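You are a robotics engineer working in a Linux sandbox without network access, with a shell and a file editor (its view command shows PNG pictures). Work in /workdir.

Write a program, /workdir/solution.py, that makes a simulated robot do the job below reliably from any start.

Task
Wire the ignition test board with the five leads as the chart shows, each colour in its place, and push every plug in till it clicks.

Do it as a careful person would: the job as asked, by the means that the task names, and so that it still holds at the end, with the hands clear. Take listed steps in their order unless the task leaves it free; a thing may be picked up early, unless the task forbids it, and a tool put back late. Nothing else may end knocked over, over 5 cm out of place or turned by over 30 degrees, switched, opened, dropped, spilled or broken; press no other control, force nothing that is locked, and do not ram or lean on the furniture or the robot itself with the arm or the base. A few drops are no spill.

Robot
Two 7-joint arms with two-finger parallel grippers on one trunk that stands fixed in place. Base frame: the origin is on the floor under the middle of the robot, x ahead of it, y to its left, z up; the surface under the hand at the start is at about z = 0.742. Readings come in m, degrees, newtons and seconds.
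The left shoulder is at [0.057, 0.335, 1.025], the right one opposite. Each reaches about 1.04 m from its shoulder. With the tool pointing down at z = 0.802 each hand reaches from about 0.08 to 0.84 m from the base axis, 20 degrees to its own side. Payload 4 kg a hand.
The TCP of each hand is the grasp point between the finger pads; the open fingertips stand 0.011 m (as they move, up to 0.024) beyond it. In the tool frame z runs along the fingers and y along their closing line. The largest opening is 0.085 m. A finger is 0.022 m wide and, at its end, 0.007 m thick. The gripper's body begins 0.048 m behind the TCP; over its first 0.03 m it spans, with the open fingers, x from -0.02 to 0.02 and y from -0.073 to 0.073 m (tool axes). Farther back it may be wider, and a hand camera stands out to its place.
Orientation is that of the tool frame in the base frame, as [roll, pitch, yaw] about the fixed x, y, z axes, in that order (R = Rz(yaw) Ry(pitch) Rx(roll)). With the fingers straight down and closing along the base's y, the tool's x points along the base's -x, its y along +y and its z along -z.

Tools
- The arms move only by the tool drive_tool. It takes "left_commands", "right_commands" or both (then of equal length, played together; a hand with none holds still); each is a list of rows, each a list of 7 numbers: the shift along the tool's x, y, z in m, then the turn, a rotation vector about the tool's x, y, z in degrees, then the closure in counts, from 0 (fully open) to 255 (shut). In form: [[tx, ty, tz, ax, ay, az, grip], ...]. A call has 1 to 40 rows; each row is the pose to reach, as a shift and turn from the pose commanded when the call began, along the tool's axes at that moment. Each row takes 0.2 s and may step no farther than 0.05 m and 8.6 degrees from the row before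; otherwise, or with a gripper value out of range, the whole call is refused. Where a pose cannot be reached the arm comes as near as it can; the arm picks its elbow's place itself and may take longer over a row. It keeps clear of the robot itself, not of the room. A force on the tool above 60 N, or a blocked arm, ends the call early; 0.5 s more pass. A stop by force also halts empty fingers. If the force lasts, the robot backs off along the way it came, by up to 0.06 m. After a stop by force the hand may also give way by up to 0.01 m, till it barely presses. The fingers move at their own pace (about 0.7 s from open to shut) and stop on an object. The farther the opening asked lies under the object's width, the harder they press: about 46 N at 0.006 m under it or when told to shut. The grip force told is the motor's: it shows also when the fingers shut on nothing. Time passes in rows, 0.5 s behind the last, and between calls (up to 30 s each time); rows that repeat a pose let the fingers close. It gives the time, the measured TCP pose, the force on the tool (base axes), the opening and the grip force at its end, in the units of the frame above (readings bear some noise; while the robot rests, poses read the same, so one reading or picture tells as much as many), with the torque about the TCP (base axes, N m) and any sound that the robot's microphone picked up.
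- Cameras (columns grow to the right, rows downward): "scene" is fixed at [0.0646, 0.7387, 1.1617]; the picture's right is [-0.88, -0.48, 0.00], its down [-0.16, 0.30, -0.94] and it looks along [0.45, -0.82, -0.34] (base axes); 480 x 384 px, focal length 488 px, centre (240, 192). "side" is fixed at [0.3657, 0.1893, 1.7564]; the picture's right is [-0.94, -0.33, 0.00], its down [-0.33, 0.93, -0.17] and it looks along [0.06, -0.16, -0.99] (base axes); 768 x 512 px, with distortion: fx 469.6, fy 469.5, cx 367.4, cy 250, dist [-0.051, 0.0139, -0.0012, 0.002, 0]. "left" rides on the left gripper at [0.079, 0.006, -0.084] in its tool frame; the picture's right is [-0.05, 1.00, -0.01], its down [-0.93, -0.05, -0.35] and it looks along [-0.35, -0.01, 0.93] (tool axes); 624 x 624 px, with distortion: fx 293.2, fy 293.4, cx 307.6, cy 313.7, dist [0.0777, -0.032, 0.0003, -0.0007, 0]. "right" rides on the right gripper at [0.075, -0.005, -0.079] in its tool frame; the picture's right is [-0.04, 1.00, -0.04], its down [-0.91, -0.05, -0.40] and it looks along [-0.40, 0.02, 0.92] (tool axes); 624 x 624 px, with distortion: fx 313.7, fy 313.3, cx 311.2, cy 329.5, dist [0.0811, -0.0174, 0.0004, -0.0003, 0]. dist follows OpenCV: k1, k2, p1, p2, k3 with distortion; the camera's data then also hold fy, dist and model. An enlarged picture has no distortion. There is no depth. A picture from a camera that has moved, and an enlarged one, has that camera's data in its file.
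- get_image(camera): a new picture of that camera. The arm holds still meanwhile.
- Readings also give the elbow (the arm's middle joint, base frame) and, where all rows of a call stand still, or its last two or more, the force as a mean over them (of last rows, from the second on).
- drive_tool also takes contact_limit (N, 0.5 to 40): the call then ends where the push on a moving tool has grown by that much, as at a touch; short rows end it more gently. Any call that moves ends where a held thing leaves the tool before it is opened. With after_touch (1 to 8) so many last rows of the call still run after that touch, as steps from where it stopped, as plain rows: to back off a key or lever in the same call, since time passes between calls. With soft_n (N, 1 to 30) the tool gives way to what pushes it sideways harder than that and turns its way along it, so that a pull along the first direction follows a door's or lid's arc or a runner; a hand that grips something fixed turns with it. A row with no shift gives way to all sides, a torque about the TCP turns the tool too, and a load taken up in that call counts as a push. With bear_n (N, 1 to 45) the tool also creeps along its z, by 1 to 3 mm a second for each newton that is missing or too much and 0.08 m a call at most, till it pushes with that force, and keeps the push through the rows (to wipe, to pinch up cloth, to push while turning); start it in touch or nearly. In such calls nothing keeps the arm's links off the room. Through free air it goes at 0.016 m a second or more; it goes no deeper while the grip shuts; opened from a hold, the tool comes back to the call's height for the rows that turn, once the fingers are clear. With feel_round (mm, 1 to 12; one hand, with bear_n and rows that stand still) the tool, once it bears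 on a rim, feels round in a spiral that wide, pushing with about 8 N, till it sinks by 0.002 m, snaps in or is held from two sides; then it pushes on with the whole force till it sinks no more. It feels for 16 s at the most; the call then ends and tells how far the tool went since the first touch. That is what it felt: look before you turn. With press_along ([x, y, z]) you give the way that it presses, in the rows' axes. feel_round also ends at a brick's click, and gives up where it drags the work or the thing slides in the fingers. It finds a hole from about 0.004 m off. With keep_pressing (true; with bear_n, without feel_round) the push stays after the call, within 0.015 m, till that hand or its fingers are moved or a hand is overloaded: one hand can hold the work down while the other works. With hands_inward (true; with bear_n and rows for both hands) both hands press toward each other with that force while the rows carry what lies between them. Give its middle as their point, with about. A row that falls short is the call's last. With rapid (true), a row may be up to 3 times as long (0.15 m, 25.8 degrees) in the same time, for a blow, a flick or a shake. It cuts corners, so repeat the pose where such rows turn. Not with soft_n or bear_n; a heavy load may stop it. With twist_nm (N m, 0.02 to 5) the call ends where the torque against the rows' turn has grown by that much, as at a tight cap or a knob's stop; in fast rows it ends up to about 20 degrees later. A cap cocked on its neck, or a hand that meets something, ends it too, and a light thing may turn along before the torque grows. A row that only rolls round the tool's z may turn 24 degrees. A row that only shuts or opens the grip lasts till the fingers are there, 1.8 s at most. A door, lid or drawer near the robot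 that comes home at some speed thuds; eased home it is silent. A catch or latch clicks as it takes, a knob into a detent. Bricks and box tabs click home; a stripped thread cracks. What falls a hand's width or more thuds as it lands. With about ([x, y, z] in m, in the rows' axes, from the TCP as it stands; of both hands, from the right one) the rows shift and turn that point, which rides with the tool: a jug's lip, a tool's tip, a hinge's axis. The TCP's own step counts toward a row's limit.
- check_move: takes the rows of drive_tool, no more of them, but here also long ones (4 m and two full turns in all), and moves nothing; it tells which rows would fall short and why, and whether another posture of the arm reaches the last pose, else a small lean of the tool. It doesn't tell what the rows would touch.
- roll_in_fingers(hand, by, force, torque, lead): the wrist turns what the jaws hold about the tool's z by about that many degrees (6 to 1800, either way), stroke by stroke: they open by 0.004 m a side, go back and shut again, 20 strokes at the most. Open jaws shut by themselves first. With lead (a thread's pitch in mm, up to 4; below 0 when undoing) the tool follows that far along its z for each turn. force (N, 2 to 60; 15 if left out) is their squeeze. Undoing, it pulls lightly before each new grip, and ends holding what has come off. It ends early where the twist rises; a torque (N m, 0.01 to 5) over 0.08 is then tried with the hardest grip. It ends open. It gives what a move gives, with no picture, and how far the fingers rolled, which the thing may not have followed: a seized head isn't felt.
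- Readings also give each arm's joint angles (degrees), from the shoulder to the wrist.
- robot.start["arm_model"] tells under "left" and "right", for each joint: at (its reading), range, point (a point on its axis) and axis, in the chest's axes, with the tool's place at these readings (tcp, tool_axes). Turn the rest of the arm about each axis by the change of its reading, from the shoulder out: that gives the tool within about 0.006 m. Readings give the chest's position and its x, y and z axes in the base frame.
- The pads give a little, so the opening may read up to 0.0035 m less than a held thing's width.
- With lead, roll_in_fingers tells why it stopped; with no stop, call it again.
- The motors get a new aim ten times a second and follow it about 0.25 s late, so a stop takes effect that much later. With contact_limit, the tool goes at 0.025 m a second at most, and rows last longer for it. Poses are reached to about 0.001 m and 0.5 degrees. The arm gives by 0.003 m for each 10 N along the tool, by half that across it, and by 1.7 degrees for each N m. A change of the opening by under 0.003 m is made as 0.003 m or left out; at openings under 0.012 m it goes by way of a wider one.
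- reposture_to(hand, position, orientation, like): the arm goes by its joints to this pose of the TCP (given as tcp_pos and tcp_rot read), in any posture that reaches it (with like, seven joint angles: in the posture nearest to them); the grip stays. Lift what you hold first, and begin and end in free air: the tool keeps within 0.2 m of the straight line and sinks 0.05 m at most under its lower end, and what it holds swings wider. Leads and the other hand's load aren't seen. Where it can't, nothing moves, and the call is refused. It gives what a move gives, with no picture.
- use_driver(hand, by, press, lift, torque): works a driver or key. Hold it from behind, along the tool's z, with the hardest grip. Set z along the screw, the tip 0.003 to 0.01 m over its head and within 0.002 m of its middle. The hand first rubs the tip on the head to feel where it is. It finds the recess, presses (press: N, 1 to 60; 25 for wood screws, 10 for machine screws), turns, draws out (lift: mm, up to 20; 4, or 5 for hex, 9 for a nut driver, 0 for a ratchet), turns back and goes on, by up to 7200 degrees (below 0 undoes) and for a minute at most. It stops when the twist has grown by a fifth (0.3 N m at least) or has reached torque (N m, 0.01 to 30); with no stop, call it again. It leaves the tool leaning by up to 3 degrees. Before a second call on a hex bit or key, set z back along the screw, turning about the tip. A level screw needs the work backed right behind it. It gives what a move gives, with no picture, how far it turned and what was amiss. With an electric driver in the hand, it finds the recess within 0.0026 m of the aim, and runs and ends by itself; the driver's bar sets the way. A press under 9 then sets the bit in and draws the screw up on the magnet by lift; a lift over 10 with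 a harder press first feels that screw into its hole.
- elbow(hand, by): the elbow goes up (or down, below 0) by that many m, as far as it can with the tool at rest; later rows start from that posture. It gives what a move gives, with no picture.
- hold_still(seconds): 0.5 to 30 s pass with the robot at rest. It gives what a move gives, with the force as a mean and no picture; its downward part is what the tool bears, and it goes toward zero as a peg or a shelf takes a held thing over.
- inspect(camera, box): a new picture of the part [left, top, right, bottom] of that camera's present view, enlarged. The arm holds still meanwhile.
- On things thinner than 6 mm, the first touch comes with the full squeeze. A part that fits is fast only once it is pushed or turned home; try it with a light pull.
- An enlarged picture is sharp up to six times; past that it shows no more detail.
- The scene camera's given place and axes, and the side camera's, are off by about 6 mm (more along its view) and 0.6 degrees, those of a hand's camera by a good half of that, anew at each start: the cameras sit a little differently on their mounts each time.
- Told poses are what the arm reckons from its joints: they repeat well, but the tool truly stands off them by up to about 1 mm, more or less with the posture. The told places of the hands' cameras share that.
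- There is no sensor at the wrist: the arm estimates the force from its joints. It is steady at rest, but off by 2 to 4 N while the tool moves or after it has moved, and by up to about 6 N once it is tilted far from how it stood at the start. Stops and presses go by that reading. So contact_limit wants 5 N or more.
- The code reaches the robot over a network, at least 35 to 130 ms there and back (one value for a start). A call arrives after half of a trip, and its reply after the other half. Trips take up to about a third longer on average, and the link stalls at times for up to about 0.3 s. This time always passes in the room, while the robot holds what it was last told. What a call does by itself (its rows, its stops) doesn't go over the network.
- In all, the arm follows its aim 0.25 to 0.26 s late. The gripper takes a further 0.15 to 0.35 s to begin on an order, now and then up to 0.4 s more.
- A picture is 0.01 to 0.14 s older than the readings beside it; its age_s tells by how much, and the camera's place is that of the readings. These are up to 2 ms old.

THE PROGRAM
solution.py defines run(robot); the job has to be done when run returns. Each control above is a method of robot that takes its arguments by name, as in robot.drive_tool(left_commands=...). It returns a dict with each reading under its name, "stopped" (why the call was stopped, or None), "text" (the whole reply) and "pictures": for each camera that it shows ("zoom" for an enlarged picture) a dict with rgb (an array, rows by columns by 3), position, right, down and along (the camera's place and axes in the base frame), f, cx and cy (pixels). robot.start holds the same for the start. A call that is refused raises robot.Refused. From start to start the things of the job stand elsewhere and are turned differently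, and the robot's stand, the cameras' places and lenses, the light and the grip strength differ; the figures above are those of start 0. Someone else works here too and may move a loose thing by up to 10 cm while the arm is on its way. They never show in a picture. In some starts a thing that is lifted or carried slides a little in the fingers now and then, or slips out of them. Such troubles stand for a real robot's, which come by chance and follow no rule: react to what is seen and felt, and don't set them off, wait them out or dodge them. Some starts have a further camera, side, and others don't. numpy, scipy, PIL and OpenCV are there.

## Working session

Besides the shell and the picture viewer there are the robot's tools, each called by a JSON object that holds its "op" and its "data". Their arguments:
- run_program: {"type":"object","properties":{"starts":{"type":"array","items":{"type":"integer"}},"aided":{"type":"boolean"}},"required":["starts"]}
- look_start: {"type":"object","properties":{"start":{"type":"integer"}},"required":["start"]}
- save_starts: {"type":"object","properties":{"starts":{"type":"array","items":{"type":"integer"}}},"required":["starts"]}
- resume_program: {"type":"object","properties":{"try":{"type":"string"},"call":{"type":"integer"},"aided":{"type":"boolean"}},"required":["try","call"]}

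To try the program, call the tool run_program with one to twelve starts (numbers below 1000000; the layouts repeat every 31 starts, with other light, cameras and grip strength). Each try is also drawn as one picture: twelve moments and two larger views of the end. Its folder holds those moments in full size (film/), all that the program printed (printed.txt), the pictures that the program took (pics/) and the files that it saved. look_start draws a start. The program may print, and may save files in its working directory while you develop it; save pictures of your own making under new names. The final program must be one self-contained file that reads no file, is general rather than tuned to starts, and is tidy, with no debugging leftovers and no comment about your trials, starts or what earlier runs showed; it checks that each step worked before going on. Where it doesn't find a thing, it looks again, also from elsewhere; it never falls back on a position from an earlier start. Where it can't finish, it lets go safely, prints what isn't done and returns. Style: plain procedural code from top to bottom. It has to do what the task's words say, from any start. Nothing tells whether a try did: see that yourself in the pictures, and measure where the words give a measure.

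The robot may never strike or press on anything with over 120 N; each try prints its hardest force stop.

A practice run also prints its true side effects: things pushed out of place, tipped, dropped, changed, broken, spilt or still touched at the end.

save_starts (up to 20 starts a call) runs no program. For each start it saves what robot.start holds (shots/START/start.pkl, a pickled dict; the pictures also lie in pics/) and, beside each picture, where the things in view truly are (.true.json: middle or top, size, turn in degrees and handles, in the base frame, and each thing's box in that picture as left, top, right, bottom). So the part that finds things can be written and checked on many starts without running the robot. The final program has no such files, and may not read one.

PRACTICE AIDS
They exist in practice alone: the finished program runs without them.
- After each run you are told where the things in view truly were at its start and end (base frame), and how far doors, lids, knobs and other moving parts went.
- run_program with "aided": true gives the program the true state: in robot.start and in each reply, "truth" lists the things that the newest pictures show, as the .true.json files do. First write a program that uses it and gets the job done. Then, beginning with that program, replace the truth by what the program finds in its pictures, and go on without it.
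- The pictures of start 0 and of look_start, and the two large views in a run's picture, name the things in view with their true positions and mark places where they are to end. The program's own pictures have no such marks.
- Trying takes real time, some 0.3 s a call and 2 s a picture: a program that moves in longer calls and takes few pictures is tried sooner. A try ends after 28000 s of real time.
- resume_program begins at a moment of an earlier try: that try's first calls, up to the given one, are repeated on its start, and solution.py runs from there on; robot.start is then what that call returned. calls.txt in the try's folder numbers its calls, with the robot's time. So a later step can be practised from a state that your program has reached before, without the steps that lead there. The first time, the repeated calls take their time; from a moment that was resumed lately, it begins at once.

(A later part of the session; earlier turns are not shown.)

```bash
cd /workdir && cat src/40_leads.py
```

```text
# ---------------------------------------------------------------- seeing the leads
# A plug is {"colour": index, "pose": [x, y, z, yaw, pitch, roll]}: its body's middle and the
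# way its pin points. In a view's labels, values under 0 are no lead:

TABLE, ELSE, UNSEEN = -1, -2, -3


def tint(rgb):
    red, green, blue = np.moveaxis(np.log(rgb + 8), -1, 0)
    return np.stack([red - green, blue - (red + green) / 2], -1)


def label_colours(job, view):
    """Sort the pixels into the leads' colours; the warm ones are told from the wood beside them."""
    board = job["board"]
    rgb = view["smooth"] = cv2.GaussianBlur(view["rgb"].astype(np.float32), (0, 0), 0.8)
    hue, saturation, value = np.moveaxis(cv2.cvtColor(rgb, cv2.COLOR_RGB2HSV), -1, 0)
    view["hue"], view["chroma"] = hue, saturation * value
    tcp, axes = view["tool"]
    reach = np.interp(view["opening"], [0.03, 0.085], [FINGERTIP, 0.012]) + 0.002
    tips = [[PAD_HALF, side * (view["opening"] / 2 + PAD_THICK), reach] for side in (-1, 1)]
    view["finger_row"] = project(view, tcp + tips @ axes.T)[:, 1].min()

    rows, columns = np.mgrid[4:rgb.shape[0]:8, 4:rgb.shape[1]:8].reshape(2, -1)
    spots = to_board(board, on_plane(view, np.c_[columns, rows], board[:3], UP))
    wood = ((rows < view["finger_row"]) & (np.abs(spots[:, 0] + 0.17) < 0.16) & (np.abs(spots[:, 1]) < 0.42)
            & (np.abs(wrap(hue[rows, columns] - 45)) < 55) & (saturation[rows, columns] > 0.1))
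    if wood.sum() > 150:
        job["wood"] = np.median(rgb[rows[wood], columns[wood]], axis=0)
    wood = job["wood"]
    unlike = np.linalg.norm(tint(rgb) - tint(wood), axis=-1)
    warm = (unlike > 0.3) & (saturation > max(1.08 - wood.min() / wood.max(), 0.45))
    bright = value / wood.max()
    angle = wrap(hue)
    masks = [warm & (angle > -25) & (angle < 14.5) & (bright > 0.45),
             warm & (angle >= 14.5) & (angle < 36) & (bright > 1.05),
             warm & (angle >= 36) & (angle < 72) & (bright > 1.05),
             (hue > 97) & (hue < 165) & (saturation > 0.33) & (unlike > 0.3) & (bright > 0.35),
             (hue > 200) & (hue < 250) & (saturation > 0.45) & (bright > 0.45)]
    labels = np.where((unlike < 0.25) & (bright > 0.4), TABLE, ELSE).astype(np.int8)
    cord = 2 * CORD_RADIUS * view["focal"][0] / (1.3 * (view["position"][2] - board[2]))
    for colour, mask in enumerate(masks):
        labels[cv2.morphologyEx(mask.astype(np.uint8), cv2.MORPH_OPEN, disc(min(cord / 3, 5))) > 0] = colour
    view["labels"] = labels
    return view


def labels_at(view, points):
    pixels = project(view, points)
    return np.where(pixels[..., 1] < view["finger_row"], pick_pixels(view["labels"], pixels, UNSEEN), UNSEEN)


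def table_grid(board, low, high, cell):
    """Points on the table between two corners of the board's frame."""
    x, y = np.mgrid[low[0]:high[0]:cell, low[1]:high[1]:cell]
    return from_board(board, np.stack([x, y, 0 * x], -1))


def plug_stencil():
    """Points (mm) on and around a plug seen from above, and what its colour there counts."""
    groups = [(range(-11, 12, 2), (-4, 0, 4), 1.0), ((-15, -18, -21), (-2.3, 2.3), 0.25),
              ((-25, -28, -31), (0,), 0.15), (range(-12, 13, 4), (-10, 10), -0.35),
              ((17, 20, 23, 26), (-3, 0, 3), -0.4), ((-19, -23, -27), (-7, 7), -0.25)]
    return np.array([[x, y, weight / len(xs) / len(ys)] for xs, ys, weight in groups for x in xs for y in ys])


def spot_plugs(job, views, colours, low, high):
    """Likely plugs in a part of the table, the likeliest first."""
    board, stencil = job["board"], plug_stencil()
    grid = table_grid(board, low, high, 0.001)
    yaws = np.arange(0, 360, 7.5)
    offsets = np.array([stencil[:, :2] @ frame(yaw)[:2, :2].T * board[4] for yaw in yaws])
    offsets = np.rint(offsets).astype(int)
    found = []
    for height in (0.006, 0.011, 0.017, 0.023, 0.030, 0.038):
        seen = np.array([labels_at(view, grid + height * board[4] * UP) for view in views])
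        covered = ((seen >= 0) | (seen == UNSEEN)).all(0) & (seen >= 0).any(0)
        looks = np.maximum((seen != UNSEEN).sum(0), 1)
        for colour in colours:
            share = np.pad(covered * (0.3 + 0.7 * np.sqrt((seen == colour).sum(0) / looks)), 40)
            thick = cv2.blur(share, (9, 9))
            cells = 2 * np.argwhere(thick[::2, ::2] > 0.66)[:1500]
            if not len(cells):
                continue
            where = cells[:, None, None] + offsets
            scores = share[where[..., 0], where[..., 1]] @ stencil[:, 2]
            for cell, score in zip(cells - 40, scores):
                point = grid[tuple(cell)] + height * board[4] * UP
                found.append({"colour": colour, "score": score.max() - 2 * height,
                              "pose": np.r_[point, wrap(yaws[score.argmax()] + board[3]), 0, 0]})
    plugs = []
    for plug in sorted(found, key=lambda plug: -plug["score"]):
        if plug["score"] > 0.6 and not any(overlap(plug, other) for other in plugs):
            plugs.append(plug)
    return plugs


def in_plug(pose, points):
    return (points - pose[:3]) @ frame(*pose[3:])


def from_plug(pose, local):
    return pose[:3] + np.asarray(local) @ frame(*pose[3:]).T


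def overlap(plug, other):
    along, across, _ = np.abs((plug["pose"][:3] - other["pose"][:3]) @ frame(other["pose"][3]))
    return plug["colour"] == other["colour"] and along < 0.027 and across < 0.009


def plug_parts(size):
    """Body, tail and pin, each as the corners of a convex shape."""
    def ring(x, radius):
        return [[x, *(radius * heading(a)[:2])] for a in range(0, 360, 20)]

    octant = np.array([heading(a, b) for a in (0, 30, 60, 90) for b in (0, 30, 60)] + [UP])
    core = np.array([BODY_HALF, BODY_RADIUS, BODY_RADIUS]) - BODY_ROUND
    body = np.vstack([(core + BODY_ROUND * octant) * [a, b, c]
                      for a in (-1, 1) for b in (-1, 1) for c in (-1, 1)])
    tail = ring(-BODY_HALF, TAIL_RADII[0]) + ring(-BODY_HALF - TAIL_LENGTH, TAIL_RADII[1])
    end = BODY_HALF + PIN_LENGTH
    pin = ring(BODY_HALF, PIN_RADIUS) + ring(end - 0.002, PIN_RADIUS) + ring(end, PIN_RADIUS / 2)
    return [size * np.array(part) for part in (body, tail, pin)]


def outline(view, pose, parts):
    """Points of the plug's outline in a view: (in the plug's frame, outward way, on the pin)."""
    hulls = []
    for part in parts:
        pixels = project(view, from_plug(pose, part)).astype(np.float32)
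        order = cv2.convexHull(pixels, returnPoints=False)[:, 0]
        hulls.append((pixels[np.r_[order, order[0]]], part[np.r_[order, order[0]]]))
    millimetre = pixels_per_metre(view, pose[:3]) / 1000
    found = []
    for number, (pixels, points) in enumerate(hulls):
        sides = np.diff(pixels, axis=0)
        run = np.r_[0, np.cumsum(np.linalg.norm(sides, axis=1) + 1e-6)]
        for at in np.arange(0, run[-1], millimetre * (0.5 if number == 2 else 1)):
            k = np.searchsorted(run, at, "right") - 1
            share = (at - run[k]) / (run[k + 1] - run[k])
            pixel = (pixels[k] + share * sides[k]).tolist()
            if all(cv2.pointPolygonTest(hull[0], pixel, True) < -0.7 * millimetre
                   for other, hull in enumerate(hulls) if other != number):
                outward = np.array([sides[k, 1], -sides[k, 0]]) / (run[k + 1] - run[k])
                found.append([*(points[k] + share * (points[k + 1] - points[k])), *outward, number == 2])
    found = np.reshape(found, (-1, 6))
    return found[:, :3], found[:, 3:5], found[:, 5] > 0


def colour_strength(view, colour):
    """How strongly each pixel shows a lead's colour."""
    if ("strength", colour) not in view:
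        own = view["labels"] == colour
        middle = HUES[COLOURS[colour]]
        middle += np.median(wrap(view["hue"][own] - middle)) if own.any() else 0
        wide = 18 if colour < 3 else 55
        gate = np.clip(2 - 2 * np.abs(wrap(view["hue"] - middle)) / wide, 0, 1)
        level = np.median(view["chroma"][own]) if own.any() else 100
        view["strength", colour] = (view["chroma"] * gate / level).astype(np.float32)
    return view["strength", colour]


def behind_pads(view, points):
    """Which points a finger of the view's own hand hides or touches."""
    tcp, axes = view["tool"]
    eye, points = (view["position"] - tcp) @ axes, (points - tcp) @ axes
    way = points + np.linspace(0, 0.4, 25)[:, None, None] * (eye - points)
    return ((np.abs(way[..., 0]) < PAD_HALF + 0.001) & (way[..., 2] < FINGERTIP + 0.001)
            & (np.abs(way[..., 1]) > view["opening"] / 2 - 0.0015)).any(0)


def find_edges(view, plug, parts, within):
    """For points of the outline, the edge in the picture near each: (points, pixels, outward)."""
    points, outward, on_pin = outline(view, plug["pose"], parts)
    shown = ~behind_pads(view, from_plug(plug["pose"], points))
    points, outward, on_pin = points[shown], outward[shown], on_pin[shown]
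    if not len(points):
        return points, outward, outward, 0
    pixels = project(view, from_plug(plug["pose"], points))
    span = max(within * pixels_per_metre(view, plug["pose"][:3]), 2.5)
    steps = np.arange(-span - 1.5, span + 1.6, 0.25)
    where = (pixels[:, None] + steps[:, None] * outward[:, None]).astype(np.float32)
    strength = cv2.remap(colour_strength(view, plug["colour"]), where, None, cv2.INTER_LINEAR,
                         borderMode=cv2.BORDER_REPLICATE)
    rgb = cv2.remap(view["smooth"], where, None, cv2.INTER_LINEAR, borderMode=cv2.BORDER_REPLICATE)
    look_of = np.dstack([tint(rgb) * 2.5, np.log(rgb.mean(-1) + 8) * 0.5])
    fall = np.where(on_pin[:, None], np.linalg.norm(look_of[:, :-12] - look_of[:, 12:], axis=-1),
                    strength[:, :-12] - strength[:, 12:])
    steps = steps[6:-6]
    best = (fall * (1 - 0.5 * (steps / span) ** 2)).argmax(1)
    good = (fall[np.arange(len(best)), best] > 0.12) & (best > 0) & (best < len(steps) - 1)
    edges = pixels + steps[best][:, None] * outward
    return points[good], edges[good], outward[good], len(points)


def fit_plug(job, views, plug, doubts, searches=(0.004, 0.0025, 0.0012, 0.0007)):
    """Fit the plug's outline to the pictures. doubts(pose) weighs what is known beforehand.

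    The result's "support" is the share of the outline that lies on an edge.
    """
    parts = plug_parts(job["board"][4])
    plug = dict(plug, support=0.0)
    for within in searches:
        edges = [(view, *find_edges(view, plug, parts, within)) for view in views]

        def misses(pose):
            return np.concatenate([((project(view, from_plug(pose, points)) - pixels) * outward).sum(1)
                                   / pixels_per_metre(view, pose[:3]) for view, points, pixels, outward, _ in edges])

        def errors(pose):
            miss = misses(pose) / (within / 4)
            return np.r_[np.sign(miss) * np.sqrt(np.log1p(miss ** 2)), doubts(pose)]

        if sum(len(edge[1]) for edge in edges) < 12:
            return dict(plug, support=0.0)
        plug["pose"] = least_squares(errors, plug["pose"], x_scale=[0.001] * 3 + [3, 3, 10], max_nfev=15).x
        plug["support"] = (np.abs(misses(plug["pose"])) < 0.0004).sum() / sum(edge[4] for edge in edges)
    return plug


def fit_lying_plug(job, views, plug):
    """Fit a plug on the table, trying both ways round."""
    def doubts(pose):
        return [(pose[2] - plug["pose"][2]) / 0.004, pose[4] / 6, pose[5] / 6]

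    fits = [fit_plug(job, views, dict(plug, pose=plug["pose"] + [0, 0, 0, turn, 0, 0]), doubts)
            for turn in (0, 180)]
    best = max(fits, key=lambda fit: fit["support"])
    best["pose"][3] = wrap(best["pose"][3])
    return best


def lead_beads(job, views, low, high, cell):
    """The leads in a part of the table as balls: rows of x, y, z, radius, colour."""
    board = job["board"]
    heights = np.r_[CORD_RADIUS * board[4]:0.062:1.5 * cell]
    grid = table_grid(board, low, high, cell)
    best = np.zeros((len(COLOURS), *grid.shape[:2], 3))
    for view in views:
        view["depth"] = sum(cv2.distanceTransform((view["labels"] == colour).astype(np.uint8), cv2.DIST_L2, 5)
                            for colour in range(len(COLOURS)))
    for height in heights:
        cells = np.argwhere(labels_at(views[0], grid + height * UP) != TABLE)
        points = grid[tuple(cells.T)] + height * UP
        seen = np.array([labels_at(view, points) for view in views])
        keep = ((seen >= 0) | (seen == UNSEEN)).all(0) & (seen >= 0).any(0)
        cells, points, seen = cells[keep], points[keep], seen[:, keep]
        room = np.array([pick_pixels(view["depth"], project(view, points), 0)
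                         * ((points - view["position"]) @ view["axes"][2]) / view["focal"][0] for view in views])
        for colour in range(len(COLOURS)):
            count = (seen == colour).sum(0)
            radius = np.minimum(np.where(seen == colour, room, 1).min(0), height + 0.001)
            score = radius * (0.6 + 0.4 * count / len(views)) * (1 - 4 * height)
            better = (count >= (2 if height > 0.007 else 1)) & (score > best[(colour, *cells.T, 0)])
            better &= count + (seen == UNSEEN).sum(0) >= 2
            best[(colour, *cells[better].T)] = np.c_[score, 0 * score + height, radius][better]
    beads = []
    for colour, layer in enumerate(best):
        score = layer[..., 0]
        ridge = (layer[..., 2] > 0.0009) & (score >= 0.8 * ndimage.maximum_filter(score, 3))
        beads.append(np.c_[grid[ridge] + layer[ridge, 1:2] * UP, layer[ridge, 2], np.full(ridge.sum(), colour)])
    return np.vstack(beads)


def overview(job):
    """Both cameras look down on the table before the board."""
    board = job["board"]
    views = []
    for hand in sorted(SIDES, key=lambda hand: job["aim"][hand][0][2]):
        job["grip"][hand] = 0
        point = from_board(board, [-0.17, 0.025 + 0.17 * SIDES[hand], 0.29])
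        travel(job, hand, within_reach(job, hand, (point, tool_axes(board[3], 3))))
    for hand in SIDES:
        views.append(label_colours(job, look(job, hand)))
    low, high = (-0.42, -0.44), (0.0, 0.50)
    return {"views": views, "plugs": spot_plugs(job, views, range(len(COLOURS)), low, high),
            "beads": lead_beads(job, views, low, high, 0.0015)}


def close_look(job, hand, plug):
    """Three near pictures of a plug: gives the plug as measured, and the leads round it."""
    board, middle = job["board"], plug["pose"][:3]
    aim = middle - 0.02 * heading(plug["pose"][3])
    job["grip"][hand] = 0
    views = []
    for back, left, tilt in ((0.04, 0.11, 0), (0.04, -0.11, 0), (0.17, 0.0, 8)):
        axes = tool_axes(board[3], tilt)
        eye = aim + frame(board[3]) @ [-back, left * SIDES[hand], 0]
        point = eye - axes @ job["camera"][hand]["mount"][0]
        point[2] = board[2] + 0.21
        pose = within_reach(job, hand, (point, axes))
        if not (move(job, hand, [pose]) if views else travel(job, hand, pose)):
            return None, None
        views.append(label_colours(job, look_at(job, hand, aim, 0.10)))
    spot = to_board(board, middle)[:2]
    near = [other for other in spot_plugs(job, views, [plug["colour"]], spot - 0.06, spot + 0.06)[:3]
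            if np.linalg.norm(other["pose"][:2] - middle[:2]) < 0.03]
    fits = [fit_lying_plug(job, views, other) for other in near]
    log('close', [(f['pose'], round(f['score'], 2), round(f['support'], 2)) for f in fits])  #DEV
    spot = to_board(board, aim)[:2]
    beads = lead_beads(job, views, spot - 0.09, np.minimum(spot + 0.09, [0, 9]), 0.0008)
    _DBG['close'] = views, fits, beads  #DEV
    fits = [fit for fit in fits if fit["support"] > 0.35]
    if not fits:
        return None, beads
    return max(fits, key=lambda fit: fit["support"] - 20 * np.linalg.norm(fit["pose"][:2] - middle[:2])), beads
```

```bash
cd /workdir && cat src/50_grip.py src/60_insert.py src/90_main.py dev/wrap.py
```

```text
# ---------------------------------------------------------------- gripping

def hand_points():
    """Points on the hand's outside in the tool frame, the fingers a little open."""
    boxes = [((-0.011, 0.011), 0.028, (-0.02, 0.024)), ((-0.018, 0.018), 0.048, (-0.04, -0.02)),
             ((-0.020, 0.020), 0.068, (-0.09, -0.055)), ((-0.039, 0.039), 0.04, (-0.25, -0.10)),
             ((-0.056, -0.03), 0.018, (-0.125, -0.083)), ((0.06, 0.105), 0.028, (-0.12, -0.075)),
             ((0.04, 0.088), 0.048, (-0.17, -0.143))]
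    return np.array([[x, y, z] for xs, half, zs in boxes for x in np.linspace(*xs, 3)
                     for y in np.linspace(-half, half, 5) for z in np.linspace(*zs, 4)])


HAND_POINTS = hand_points()


def board_clearance(job, pose):
    points = to_board(job["board"], pose[0] + HAND_POINTS @ pose[1].T)[:, None]
    boxes = BOARD_BOXES * job["board"][4]
    return np.maximum(boxes[:, 0] - points, points - boxes[:, 1]).max(2).min()


def can_turn_to(job, hand, point, yaw):
    inward = -SIDES[hand] * yaw_of(point - job["shoulder"][hand])
    return -172 < SIDES[hand] * yaw < 140 - 0.7 * inward


def clash(beads, tip, axes, opening, margin):
    """How much lead lies in the way of fingers that come down to tip and close."""
    x, y, z = ((beads[:, :3] - tip) @ axes).T
    radius = beads[:, 3]
    outer = opening / 2 + np.where(z - radius < -0.006, 2 * PAD_THICK, PAD_THICK)
    depth = np.min([PAD_HALF + margin - np.abs(x), outer + margin - np.abs(y), 0.0003 - z], axis=0) + radius
    beside = np.abs(y) - radius > opening / 2 + PAD_THICK
    return (np.clip(depth / 0.0015, 0, 1) * np.where(beside & (radius < 0.003), 0.05, 1)).sum()


def beads_around(job, plug, beads):
    """The beads near a plug that are neither it nor the beginning of its cord."""
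    size = job["board"][4]
    along, left, up = in_plug(plug["pose"] * [1, 1, 1, 1, 1, 0], beads[:, :3]).T
    behind = np.maximum(-along - (BODY_HALF + TAIL_LENGTH) * size, 0)
    own = ((beads[:, 4] == plug["colour"]) & (along < BODY_HALF * size + 0.003) & (behind < 0.015)
           & (np.abs(left) < BODY_RADIUS * size + 0.0008) & (np.abs(up) < 0.025))
    return beads[~own & (np.hypot(along, left) < 0.06)]


def insertion_pose(job, socket, tilt):
    """About where the hand is when it has pushed a plug home."""
    axes = tool_axes(job["board"][3], tilt)
    return socket_points(job["board"])[socket] - 0.012 * heading(job["board"][3]) - FINGERTIP * axes[:, 2], axes


def plan_grip(job, hand, plug, beads, socket=None, margin=0.0012):
    """The best grip on a plug's body, fit for that socket if one is given."""
    table, size = job["board"][2], job["board"][4]
    middle, (yaw, pitch, roll) = plug["pose"][:3], plug["pose"][3:]
    if not can_turn_to(job, hand, middle, yaw):
        return None
    beads = beads_around(job, plug, beads)
    width = 2 * size * (BODY_ROUND + (BODY_RADIUS - BODY_ROUND) * np.abs(heading(roll)).sum())
    best = None
    for lean, lean_cost in ((9, 0), (4, 0.3), (16, 0.6), (24, 1.5)):
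        tilt = float(np.clip(lean + pitch, -20, 35))
        axes = tool_axes(yaw, tilt)
        if socket is not None and (not 3 < tilt - pitch < 30 or stretch(
                job, hand, insertion_pose(job, socket, tilt - pitch)) > WRIST_REACH - 0.012):
            continue
        corner = PAD_HALF * abs(np.sin(np.radians(tilt)))
        for back, back_cost in ((0.003, 0), (0.007, 0.6), (0.011, 1.6)):
            centre = middle + (BODY_HALF * size - PAD_HALF - back) * heading(yaw, pitch)
            pose = centre - (FINGERTIP - 0.004) * axes[:, 2], axes
            if stretch(job, hand, pose) > WRIST_REACH - 0.012 or board_clearance(job, pose) < 0.002:
                continue
            deepest = min(centre[2] - table - corner - 0.0008, 0.006)
            for depth in {deepest, min(deepest, 0.003), min(deepest, centre[2] - table - corner - 0.0042 * size)}:
                if depth < -0.0003:
                    continue
                for gap, shift in ((0.006, 0), (0.004, 0), (0.002, 0), (0.004, 0.0022), (0.004, -0.0022)):
                    tip = centre - depth * UP + shift * axes[:, 1]
                    blocked = clash(beads, tip, axes, width + 2 * gap, margin)
                    cost = (lean_cost + back_cost + 0.7 * blocked + 150 * (0.006 - gap + abs(shift))
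                            + 500 * max(0.0035 - depth, 0) - 20 * depth - 30 * abs(shift))
                    if best is None or cost < best["cost"]:
                        best = {"cost": cost, "blocked": blocked, "tip": tip, "axes": axes, "shift": shift,
                                "opening": width + 2 * gap, "depth": depth, "tilt": tilt, "yaw": yaw}
    return best


def feel_table(job, hand, scene):
    """Touch a free spot of the table, to know the height of the fingertips."""
    spot = free_spot(job, scene, from_board(job["board"], [-0.13, 0.12 * SIDES[hand], 0]), [hand])
    axes = tool_axes(job["board"][3], 0)
    job["grip"][hand] = closure(0.014)
    if spot is None or not travel(job, hand, (spot + (FINGERTIP + 0.008) * UP, axes)):
        return
    if not drive(job, hand, [(spot + (FINGERTIP - 0.006) * UP, axes)], 0.0007, contact_limit=5):
        offset = pose_of(job, hand)[0][2] - spot[2] - FINGERTIP
        log('touch', hand, spot, offset, force_of(job, hand))  #DEV
        if abs(offset) < 0.003:
            job["tip_offset"][hand] = offset
    move(job, hand, [(spot + (FINGERTIP + 0.05) * UP, axes)])


def free_spot(job, scene, wish, hands, allowed=None):
    """A point of bare table before the board, near the wished one and in reach of the hands."""
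    board = job["board"]
    grid = table_grid(board, (-0.30, -0.36), (0.0, 0.42), 0.002)
    seen = np.array([labels_at(view, grid + 0.002 * UP) for view in scene["views"]])
    bare = (seen == TABLE).any(0) & ~(seen >= 0).any(0)
    room = ndimage.distance_transform_edt(np.pad(bare, 1))[1:-1, 1:-1] * 0.002
    local = to_board(board, grid)
    good = (room > 0.016) & (np.abs(local[..., 0] + 0.15) < 0.09) & (np.abs(local[..., 1] - 0.03) < 0.3)
    axes = tool_axes(board[3], 0)
    for hand in hands:
        wrist = grid + (FINGERTIP + WRIST_TO_TCP + 0.05) * UP
        good &= np.linalg.norm(wrist - job["shoulder"][hand], axis=-1) < WRIST_REACH - 0.015
    if allowed is not None:
        good &= allowed(grid)
    if not good.any():
        return None
    cost = np.linalg.norm(grid - wish, axis=-1) - 8 * np.minimum(room, 0.036)
    return grid[good][cost[good].argmin()]


def close_on(job, hand, grip):
    """Come down along the fingers and shut them: the width held, or None if the way was barred."""
    axes = grip["axes"]
    point = grip["tip"] - FINGERTIP * axes[:, 2] + job["tip_offset"][hand] * UP
    job["grip"][hand] = closure(grip["opening"])
    if not travel(job, hand, (point - 0.05 * axes[:, 2], axes)):
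        return None
    if grip.get("still_there") and not grip["still_there"]():
        return None
    if drive(job, hand, [(point - 0.014 * axes[:, 2], axes)], 0.005, contact_limit=7):
        trim(job, hand, point - 0.014 * axes[:, 2], np.zeros(3), 0.0008)
        aim = job["aim"][hand][0] + 0.014 * axes[:, 2]
        if drive(job, hand, [(aim, axes)], 0.002, contact_limit=6):
            trim(job, hand, point, np.zeros(3), 0.0008)
    short = (point - pose_of(job, hand)[0]) @ axes[:, 2]
    log('down', (pose_of(job, hand)[0] - point) @ axes * 1000, force_of(job, hand))  #DEV
    if short > 0.0025:
        return None
    return set_opening(job, hand, 0)


def let_go(job, hand, opening=0.022):
    """Open the fingers a little and draw them back along their length."""
    set_opening(job, hand, max(opening, job["reading"][hand + "_width"] + 0.004))
    point, axes = job["aim"][hand]
    drive(job, hand, [within_reach(job, hand, (point - 0.06 * axes[:, 2], axes))], 0.015)


def held_plug(job, hand, held, view=None):
    """Measure how the plug sits in the fingers. held has its middle and axes in the tool frame."""
    size = job["board"][4]
    if abs(job["reading"][hand + "_width"] - 2 * BODY_RADIUS * size) > 0.0018:
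        return None
    tcp, axes = pose_of(job, hand)
    if view is None:
        view = label_colours(job, look_at(job, hand, tcp + axes @ held["middle"], 0.03))
    best = None
    for slide, turn in ((0, 0), (0.004, 0), (-0.004, 0), (0, 14), (0, -14), (0.008, 0), (0, 28), (0, -28)):
        middle = held["middle"] + [slide, 0, 0]
        turned = Rotation.from_euler("y", turn, degrees=True).as_matrix() @ held["axes"]
        yaw, down, roll = Rotation.from_matrix(axes @ turned).as_euler("ZYX", degrees=True)

        def doubts(pose):
            return np.r_[((pose[:3] - tcp) @ axes - middle) / [0.002, 0.001, 0.001],
                         turn_between(axes @ turned, frame(*pose[3:])) / [0.3, 4, 0.3]]

        plug = {"colour": held["colour"], "pose": np.r_[tcp + axes @ middle, yaw, -down, roll]}
        plug = fit_plug(job, [view], plug, doubts, (0.004, 0.002, 0.001, 0.0005))
        if best is None or plug["support"] > best["support"]:
            best = plug
        if best["support"] > 0.75:
            break
    found = {"colour": held["colour"], "middle": (best["pose"][:3] - tcp) @ axes,
             "axes": axes.T @ frame(*best["pose"][3:]), "view": view}
    found["pin"] = found["middle"] + (BODY_HALF + PIN_LENGTH) * size * found["axes"][:, 0]
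    log('held', found['middle'] * 1000, 'pin', found['pin'] * 1000, 'lean', lean_of(found), 'was', held['middle'] * 1000, lean_of(held), 'support', best['support'])  #DEV
    _DBG['held'] = view, best  #DEV
    return found if best["support"] > 0.45 else None


def lean_of(held):
    """The hand's tilt that makes the held plug level."""
    return np.degrees(np.arctan2(held["axes"][2, 0], -held["axes"][0, 0]))


def pick_up(job, hand, plug, grip):
    """Grip a plug's body and lift it: how it sits in the fingers, or None with the hand empty."""
    def still_there():
        view = label_colours(job, look_at(job, hand, plug["pose"][:3], 0.045))
        scale = np.array([0.001, 0.001, 0.0001, 2, 0.3, 0.3])
        seen = fit_plug(job, [view], plug, lambda pose: (pose - plug["pose"]) / scale)
        shift = seen["pose"][:3] - plug["pose"][:3]
        log('again', shift @ grip['axes'] * 1000, seen['pose'][3] - plug['pose'][3], seen['support'])  #DEV
        return seen["support"] > 0.3 and np.linalg.norm(shift) < 0.003

    width = close_on(job, hand, dict(grip, still_there=still_there))
    log('width', width)  #DEV
    if width is None or abs(width - 2 * BODY_RADIUS * job["board"][4]) > 0.0018:
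        let_go(job, hand, grip["opening"])
        return None
    tcp, axes = pose_of(job, hand)
    middle = (plug["pose"][:3] + job["tip_offset"][hand] * UP - tcp) @ axes * [1, 0, 1]
    held = {"colour": plug["colour"], "middle": middle, "axes": axes.T @ frame(grip["yaw"], plug["pose"][4])}
    drive(job, hand, [(job["aim"][hand][0] - 0.035 * grip["axes"][:, 2], grip["axes"])], 0.01)
    return held


# ---------------------------------------------------------------- plugging in

def pin_pose(job, held, socket, offset):
    """The hand's pose with the plug square to the board and its pin's end offset from a socket."""
    board = job["board"]
    axes = tool_axes(board[3], lean_of(held))
    pin = held["middle"] + (BODY_HALF + PIN_LENGTH) * board[4] * held["axes"][:, 0]
    return socket_points(board)[socket] + frame(board[3]) @ offset - axes @ pin, axes


def carry(job, hand, goal):
    """Take what is held away from the board and across to a pose; stop if its cord pulls."""
    board = job["board"]
    point, axes = job["aim"][hand]
    local = to_board(board, point)
    away = from_board(board, [min(local[0], -0.11), local[1], max(local[2], goal[0][2] - board[2])])
    return move(job, hand, [within_reach(job, hand, (away, axes)), goal], 0.02, contact_limit=8)


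def locate_socket(job, sightings):
    """Shift the board to where the hand's own camera now sees its sockets."""
    before = np.r_[job["board"][:2], job["table"], job["board"][3:]]

    def errors(change):
        return np.r_[hole_errors(before + np.r_[change, 0], sightings) / 0.12, change / [0.005, 0.005, 0.0008, 0.4]]

    fit = least_squares(errors, np.zeros(4), x_scale=[0.001, 0.001, 0.001, 1], loss="soft_l1", f_scale=2)
    log('socket', [int(k) for _, _, k in sightings], fit.x * [1000, 1000, 1000, 1], np.abs(fit.fun[:-4]).max() * 0.12)  #DEV
    job["board"] = before + np.r_[fit.x, 0]


def pin_depth(job, hand, held, socket):
    tcp, axes = pose_of(job, hand)
    return (tcp + axes @ held["pin"] - socket_points(job["board"])[socket]) @ heading(job["board"][3])


def push_home(job, hand, held, socket, idle):
    """Push on a millimetre at a time till the plug clicks, then take the push off."""
    inward = heading(job["board"][3])
    for _ in range(30):
        force = force_of(job, hand) - idle
        push = -force @ inward
        depth = pin_depth(job, hand, held, socket)
        log('push %.1f' % (depth * 1000), np.round(force @ frame(job['board'][3]), 1))  #DEV
        if clicked(job) or push > 48 or depth > PIN_LENGTH * job["board"][4] + 0.003:
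            break
        sideways = force + push * inward
        give = 0.00006 * np.sign(sideways) * np.maximum(np.abs(sideways) - 3, 0)
        point, axes = job["aim"][hand]
        drive(job, hand, [(point + 0.001 * inward + give, axes)])
    point, axes = job["aim"][hand]
    ahead = (point - pose_of(job, hand)[0]) @ inward
    drive(job, hand, [(point - max(ahead - 0.0005, 0) * inward, axes)])
    return clicked(job)


def clicked(job):
    return "snap" in job["heard"] or "click" in job["heard"]


def plug_in(job, hand, held, socket):
    """Take the held plug to a socket and push it home. The hand ends empty."""
    if not carry(job, hand, pin_pose(job, held, socket, [-0.09, 0, 0.035])):
        return put_down(job, hand, held)
    seen = held_plug(job, hand, held)
    if seen is None or not 0 < lean_of(seen) < 35:
        return put_down(job, hand, seen or held)
    held = seen
    aside = -np.sign(job["camera"][hand]["mount"][0][1])
    for attempt in range(3):
        sightings = []
        for offset, radius in (([-0.012, 0.02 * aside, 0.05], 0.07), ([-0.012, 0.002 * aside, 0], 0.036)):
            move(job, hand, [pin_pose(job, held, socket, offset * np.array([1, 1, 0]) + [0, 0, 0.045]),
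                             pin_pose(job, held, socket, offset)], 0.015)
            middle = socket_points(job["board"])[socket] - (0.02 if offset[2] == 0 else 0) * UP
            view = look_at(job, hand, middle, radius)
            found = match_holes(view, job["board"], 0.012)
            sightings += found
            if found:
                locate_socket(job, sightings)
        seen = held_plug(job, hand, held, label_colours(job, view))
        if seen is None:
            return put_down(job, hand, held)
        held = seen
        point, axes = pin_pose(job, held, socket, [-0.004, 0, 0])
        move(job, hand, [(point, axes)])
        trim(job, hand, point + axes @ held["pin"], held["pin"], 0.0005)
        idle = force_of(job, hand)
        job["heard"] = ""
        point, axes = job["aim"][hand]
        drive(job, hand, [(point + 0.012 * heading(job["board"][3]), axes)], 0.0015, contact_limit=10)
        log('entered', pin_depth(job, hand, held, socket), force_of(job, hand) - idle)  #DEV
        if pin_depth(job, hand, held, socket) > 0.0035:
            home = push_home(job, hand, held, socket, idle)
            look_at(job, hand, socket_points(job["board"])[socket], 0.03)  #DEV
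            let_go(job, hand)
            return home
        move(job, hand, [pin_pose(job, held, socket, [-0.012, 0, 0])])
    return put_down(job, hand, held)


def put_down(job, hand, held):
    """Lay the held plug on the table, clear of the board, and let go."""
    board = job["board"]
    point, axes = job["aim"][hand]
    local = to_board(board, point)
    above = from_board(board, [min(local[0], -0.09), local[1], local[2]])
    drive(job, hand, [(above, axes)], 0.01, contact_limit=10)
    point = job["aim"][hand][0]
    drive(job, hand, [(np.r_[point[:2], board[2] + FINGERTIP + 0.007], axes)], 0.005, contact_limit=6)
    let_go(job, hand)
    log('put down')  #DEV
    return False


# ---------------------------------------------------------------- the job

def begin(robot):
    start = robot.start
    job = {"robot": robot, "reading": start, "heard": "", "aim": {}, "camera": {}, "shoulder": {},
           "grip": {hand: 0 for hand in SIDES}, "correction": {hand: np.zeros(9) for hand in SIDES},
           "tip_offset": {hand: 0.0 for hand in SIDES}, "wood": np.array([120.0, 100.0, 70.0])}
    for hand in SIDES:
        tcp, axes = job["aim"][hand] = pose_of(job, hand)
        view = job["camera"][hand] = look(job, hand)
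        view["mount"] = (view["told"][0] - tcp) @ axes, view["told"][1] @ axes
        job["shoulder"][hand] = np.add(start["chest position"], start["arm_model"][hand]["point"][1])
    _DBG['job'] = job  #DEV
    return job


def run(robot):
    job = begin(robot)
    for hand in SIDES:
        reset_posture(job, hand)
    find_board(job)
    job["table"] = job["board"][2]
    chart = read_chart(job)
    scene = overview(job)
    for hand in SIDES:
        rest(job, OTHER[hand])
        feel_table(job, hand, scene)
    done = set()
    for name in ["green", "green", "blue", "blue", "orange", "orange", "red", "red", "yellow", "yellow"]:
        scene = overview(job)
        sockets = socket_points(job["board"])
        plugs = [p for p in scene["plugs"] if COLOURS[p["colour"]] == name
                 and all(np.linalg.norm(p["pose"][:3] - sockets[k]) > 0.028 for k in done)]
        free = [k for k in chart[name] if k not in done]
        log('scene', [(COLOURS[p['colour']][0], round(p['score'], 2)) for p in scene['plugs']])
        options = []
        for plug in plugs[:len(free)]:
            for k in free:
                for hand in SIDES:
                    grip = plan_grip(job, hand, plug, scene["beads"], k, 0)
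                    if grip:
                        options.append((grip["cost"] + 5 * np.linalg.norm(plug["pose"][:3] - sockets[k]) + 5 * stretch(job, hand, insertion_pose(job, k, 9)), len(options), plug, k, hand))
        if not options:
            log('no option', name)
            continue
        cost, _, plug, k, hand = min(options)
        log('TAKE', name, plug['pose'], k, hand, cost)
        rest(job, OTHER[hand])
        plug, beads = close_look(job, hand, plug)
        log('truth', [(t['centre'], t['yaw'] + 90, t['tilt']) for t in truth() if t['name'] == name + ' plug'])
        grip = plug and plan_grip(job, hand, plug, beads, k)
        log('grip', grip and {a: round(float(b), 4) for a, b in grip.items() if a not in ('axes', 'tip')})
        held = grip and pick_up(job, hand, plug, grip)
        if held and plug_in(job, hand, held, k):
            done.add(k)
        job["board"][2] = job["table"]
    overview(job)
    print(sorted(done))


import pickle, time, types, traceback
_LOG = []
_CALLS = []
_DBG = {}
def log(*a):
    with np.printoptions(precision=4, suppress=True, linewidth=200):
        _LOG.append('[%d] ' % len(_CALLS) + ' '.join('%.4f' % x if isinstance(x, (float, np.floating)) else str(x) for x in a))
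def truth():
    for c in reversed(_CALLS):
        if isinstance(c[2], dict) and c[2].get('pictures') and c[2].get('truth'): return c[2]['truth']
    return []
def _strip(r):
    return {k: ({c: {a: b for a, b in p.items() if a != 'rgb'} for c, p in v.items()} if k == 'pictures' else v) for k, v in r.items()}
_run = run
def run(robot):
    def wrapped(name):
        def call(**kw):
            try:
                r = getattr(robot, name)(**kw)
            except robot.Refused as e:
                _CALLS.append((name, kw, 'refused ' + str(e))); log('REFUSED', name, str(e)[:200]); raise
            _CALLS.append((name, kw, _strip(r)))
            if r.get('stopped'): log('stop', r['stopped'][:110])
            if r.get('heard'): log('heard', r['heard'])
            if name == 'check_move' and 'fall short' in r['text']: log(r['text'][:200])
            return r
        return call
    proxy = types.SimpleNamespace(start=robot.start, Refused=robot.Refused, **{n: wrapped(n) for n in ('drive_tool', 'get_image', 'inspect', 'check_move', 'reposture_to', 'hold_still', 'elbow')})
    t0 = time.process_time()
    try:
        _run(proxy)
    except Exception:
        log(traceback.format_exc()); raise
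    finally:
        log('cpu', time.process_time() - t0)
        if not _DBG.get('replay'):
            open('log.txt', 'w').write('\n'.join(_LOG) + '\n')
            pickle.dump((_strip(robot.start), _CALLS), open('calls.pkl', 'wb'))
```

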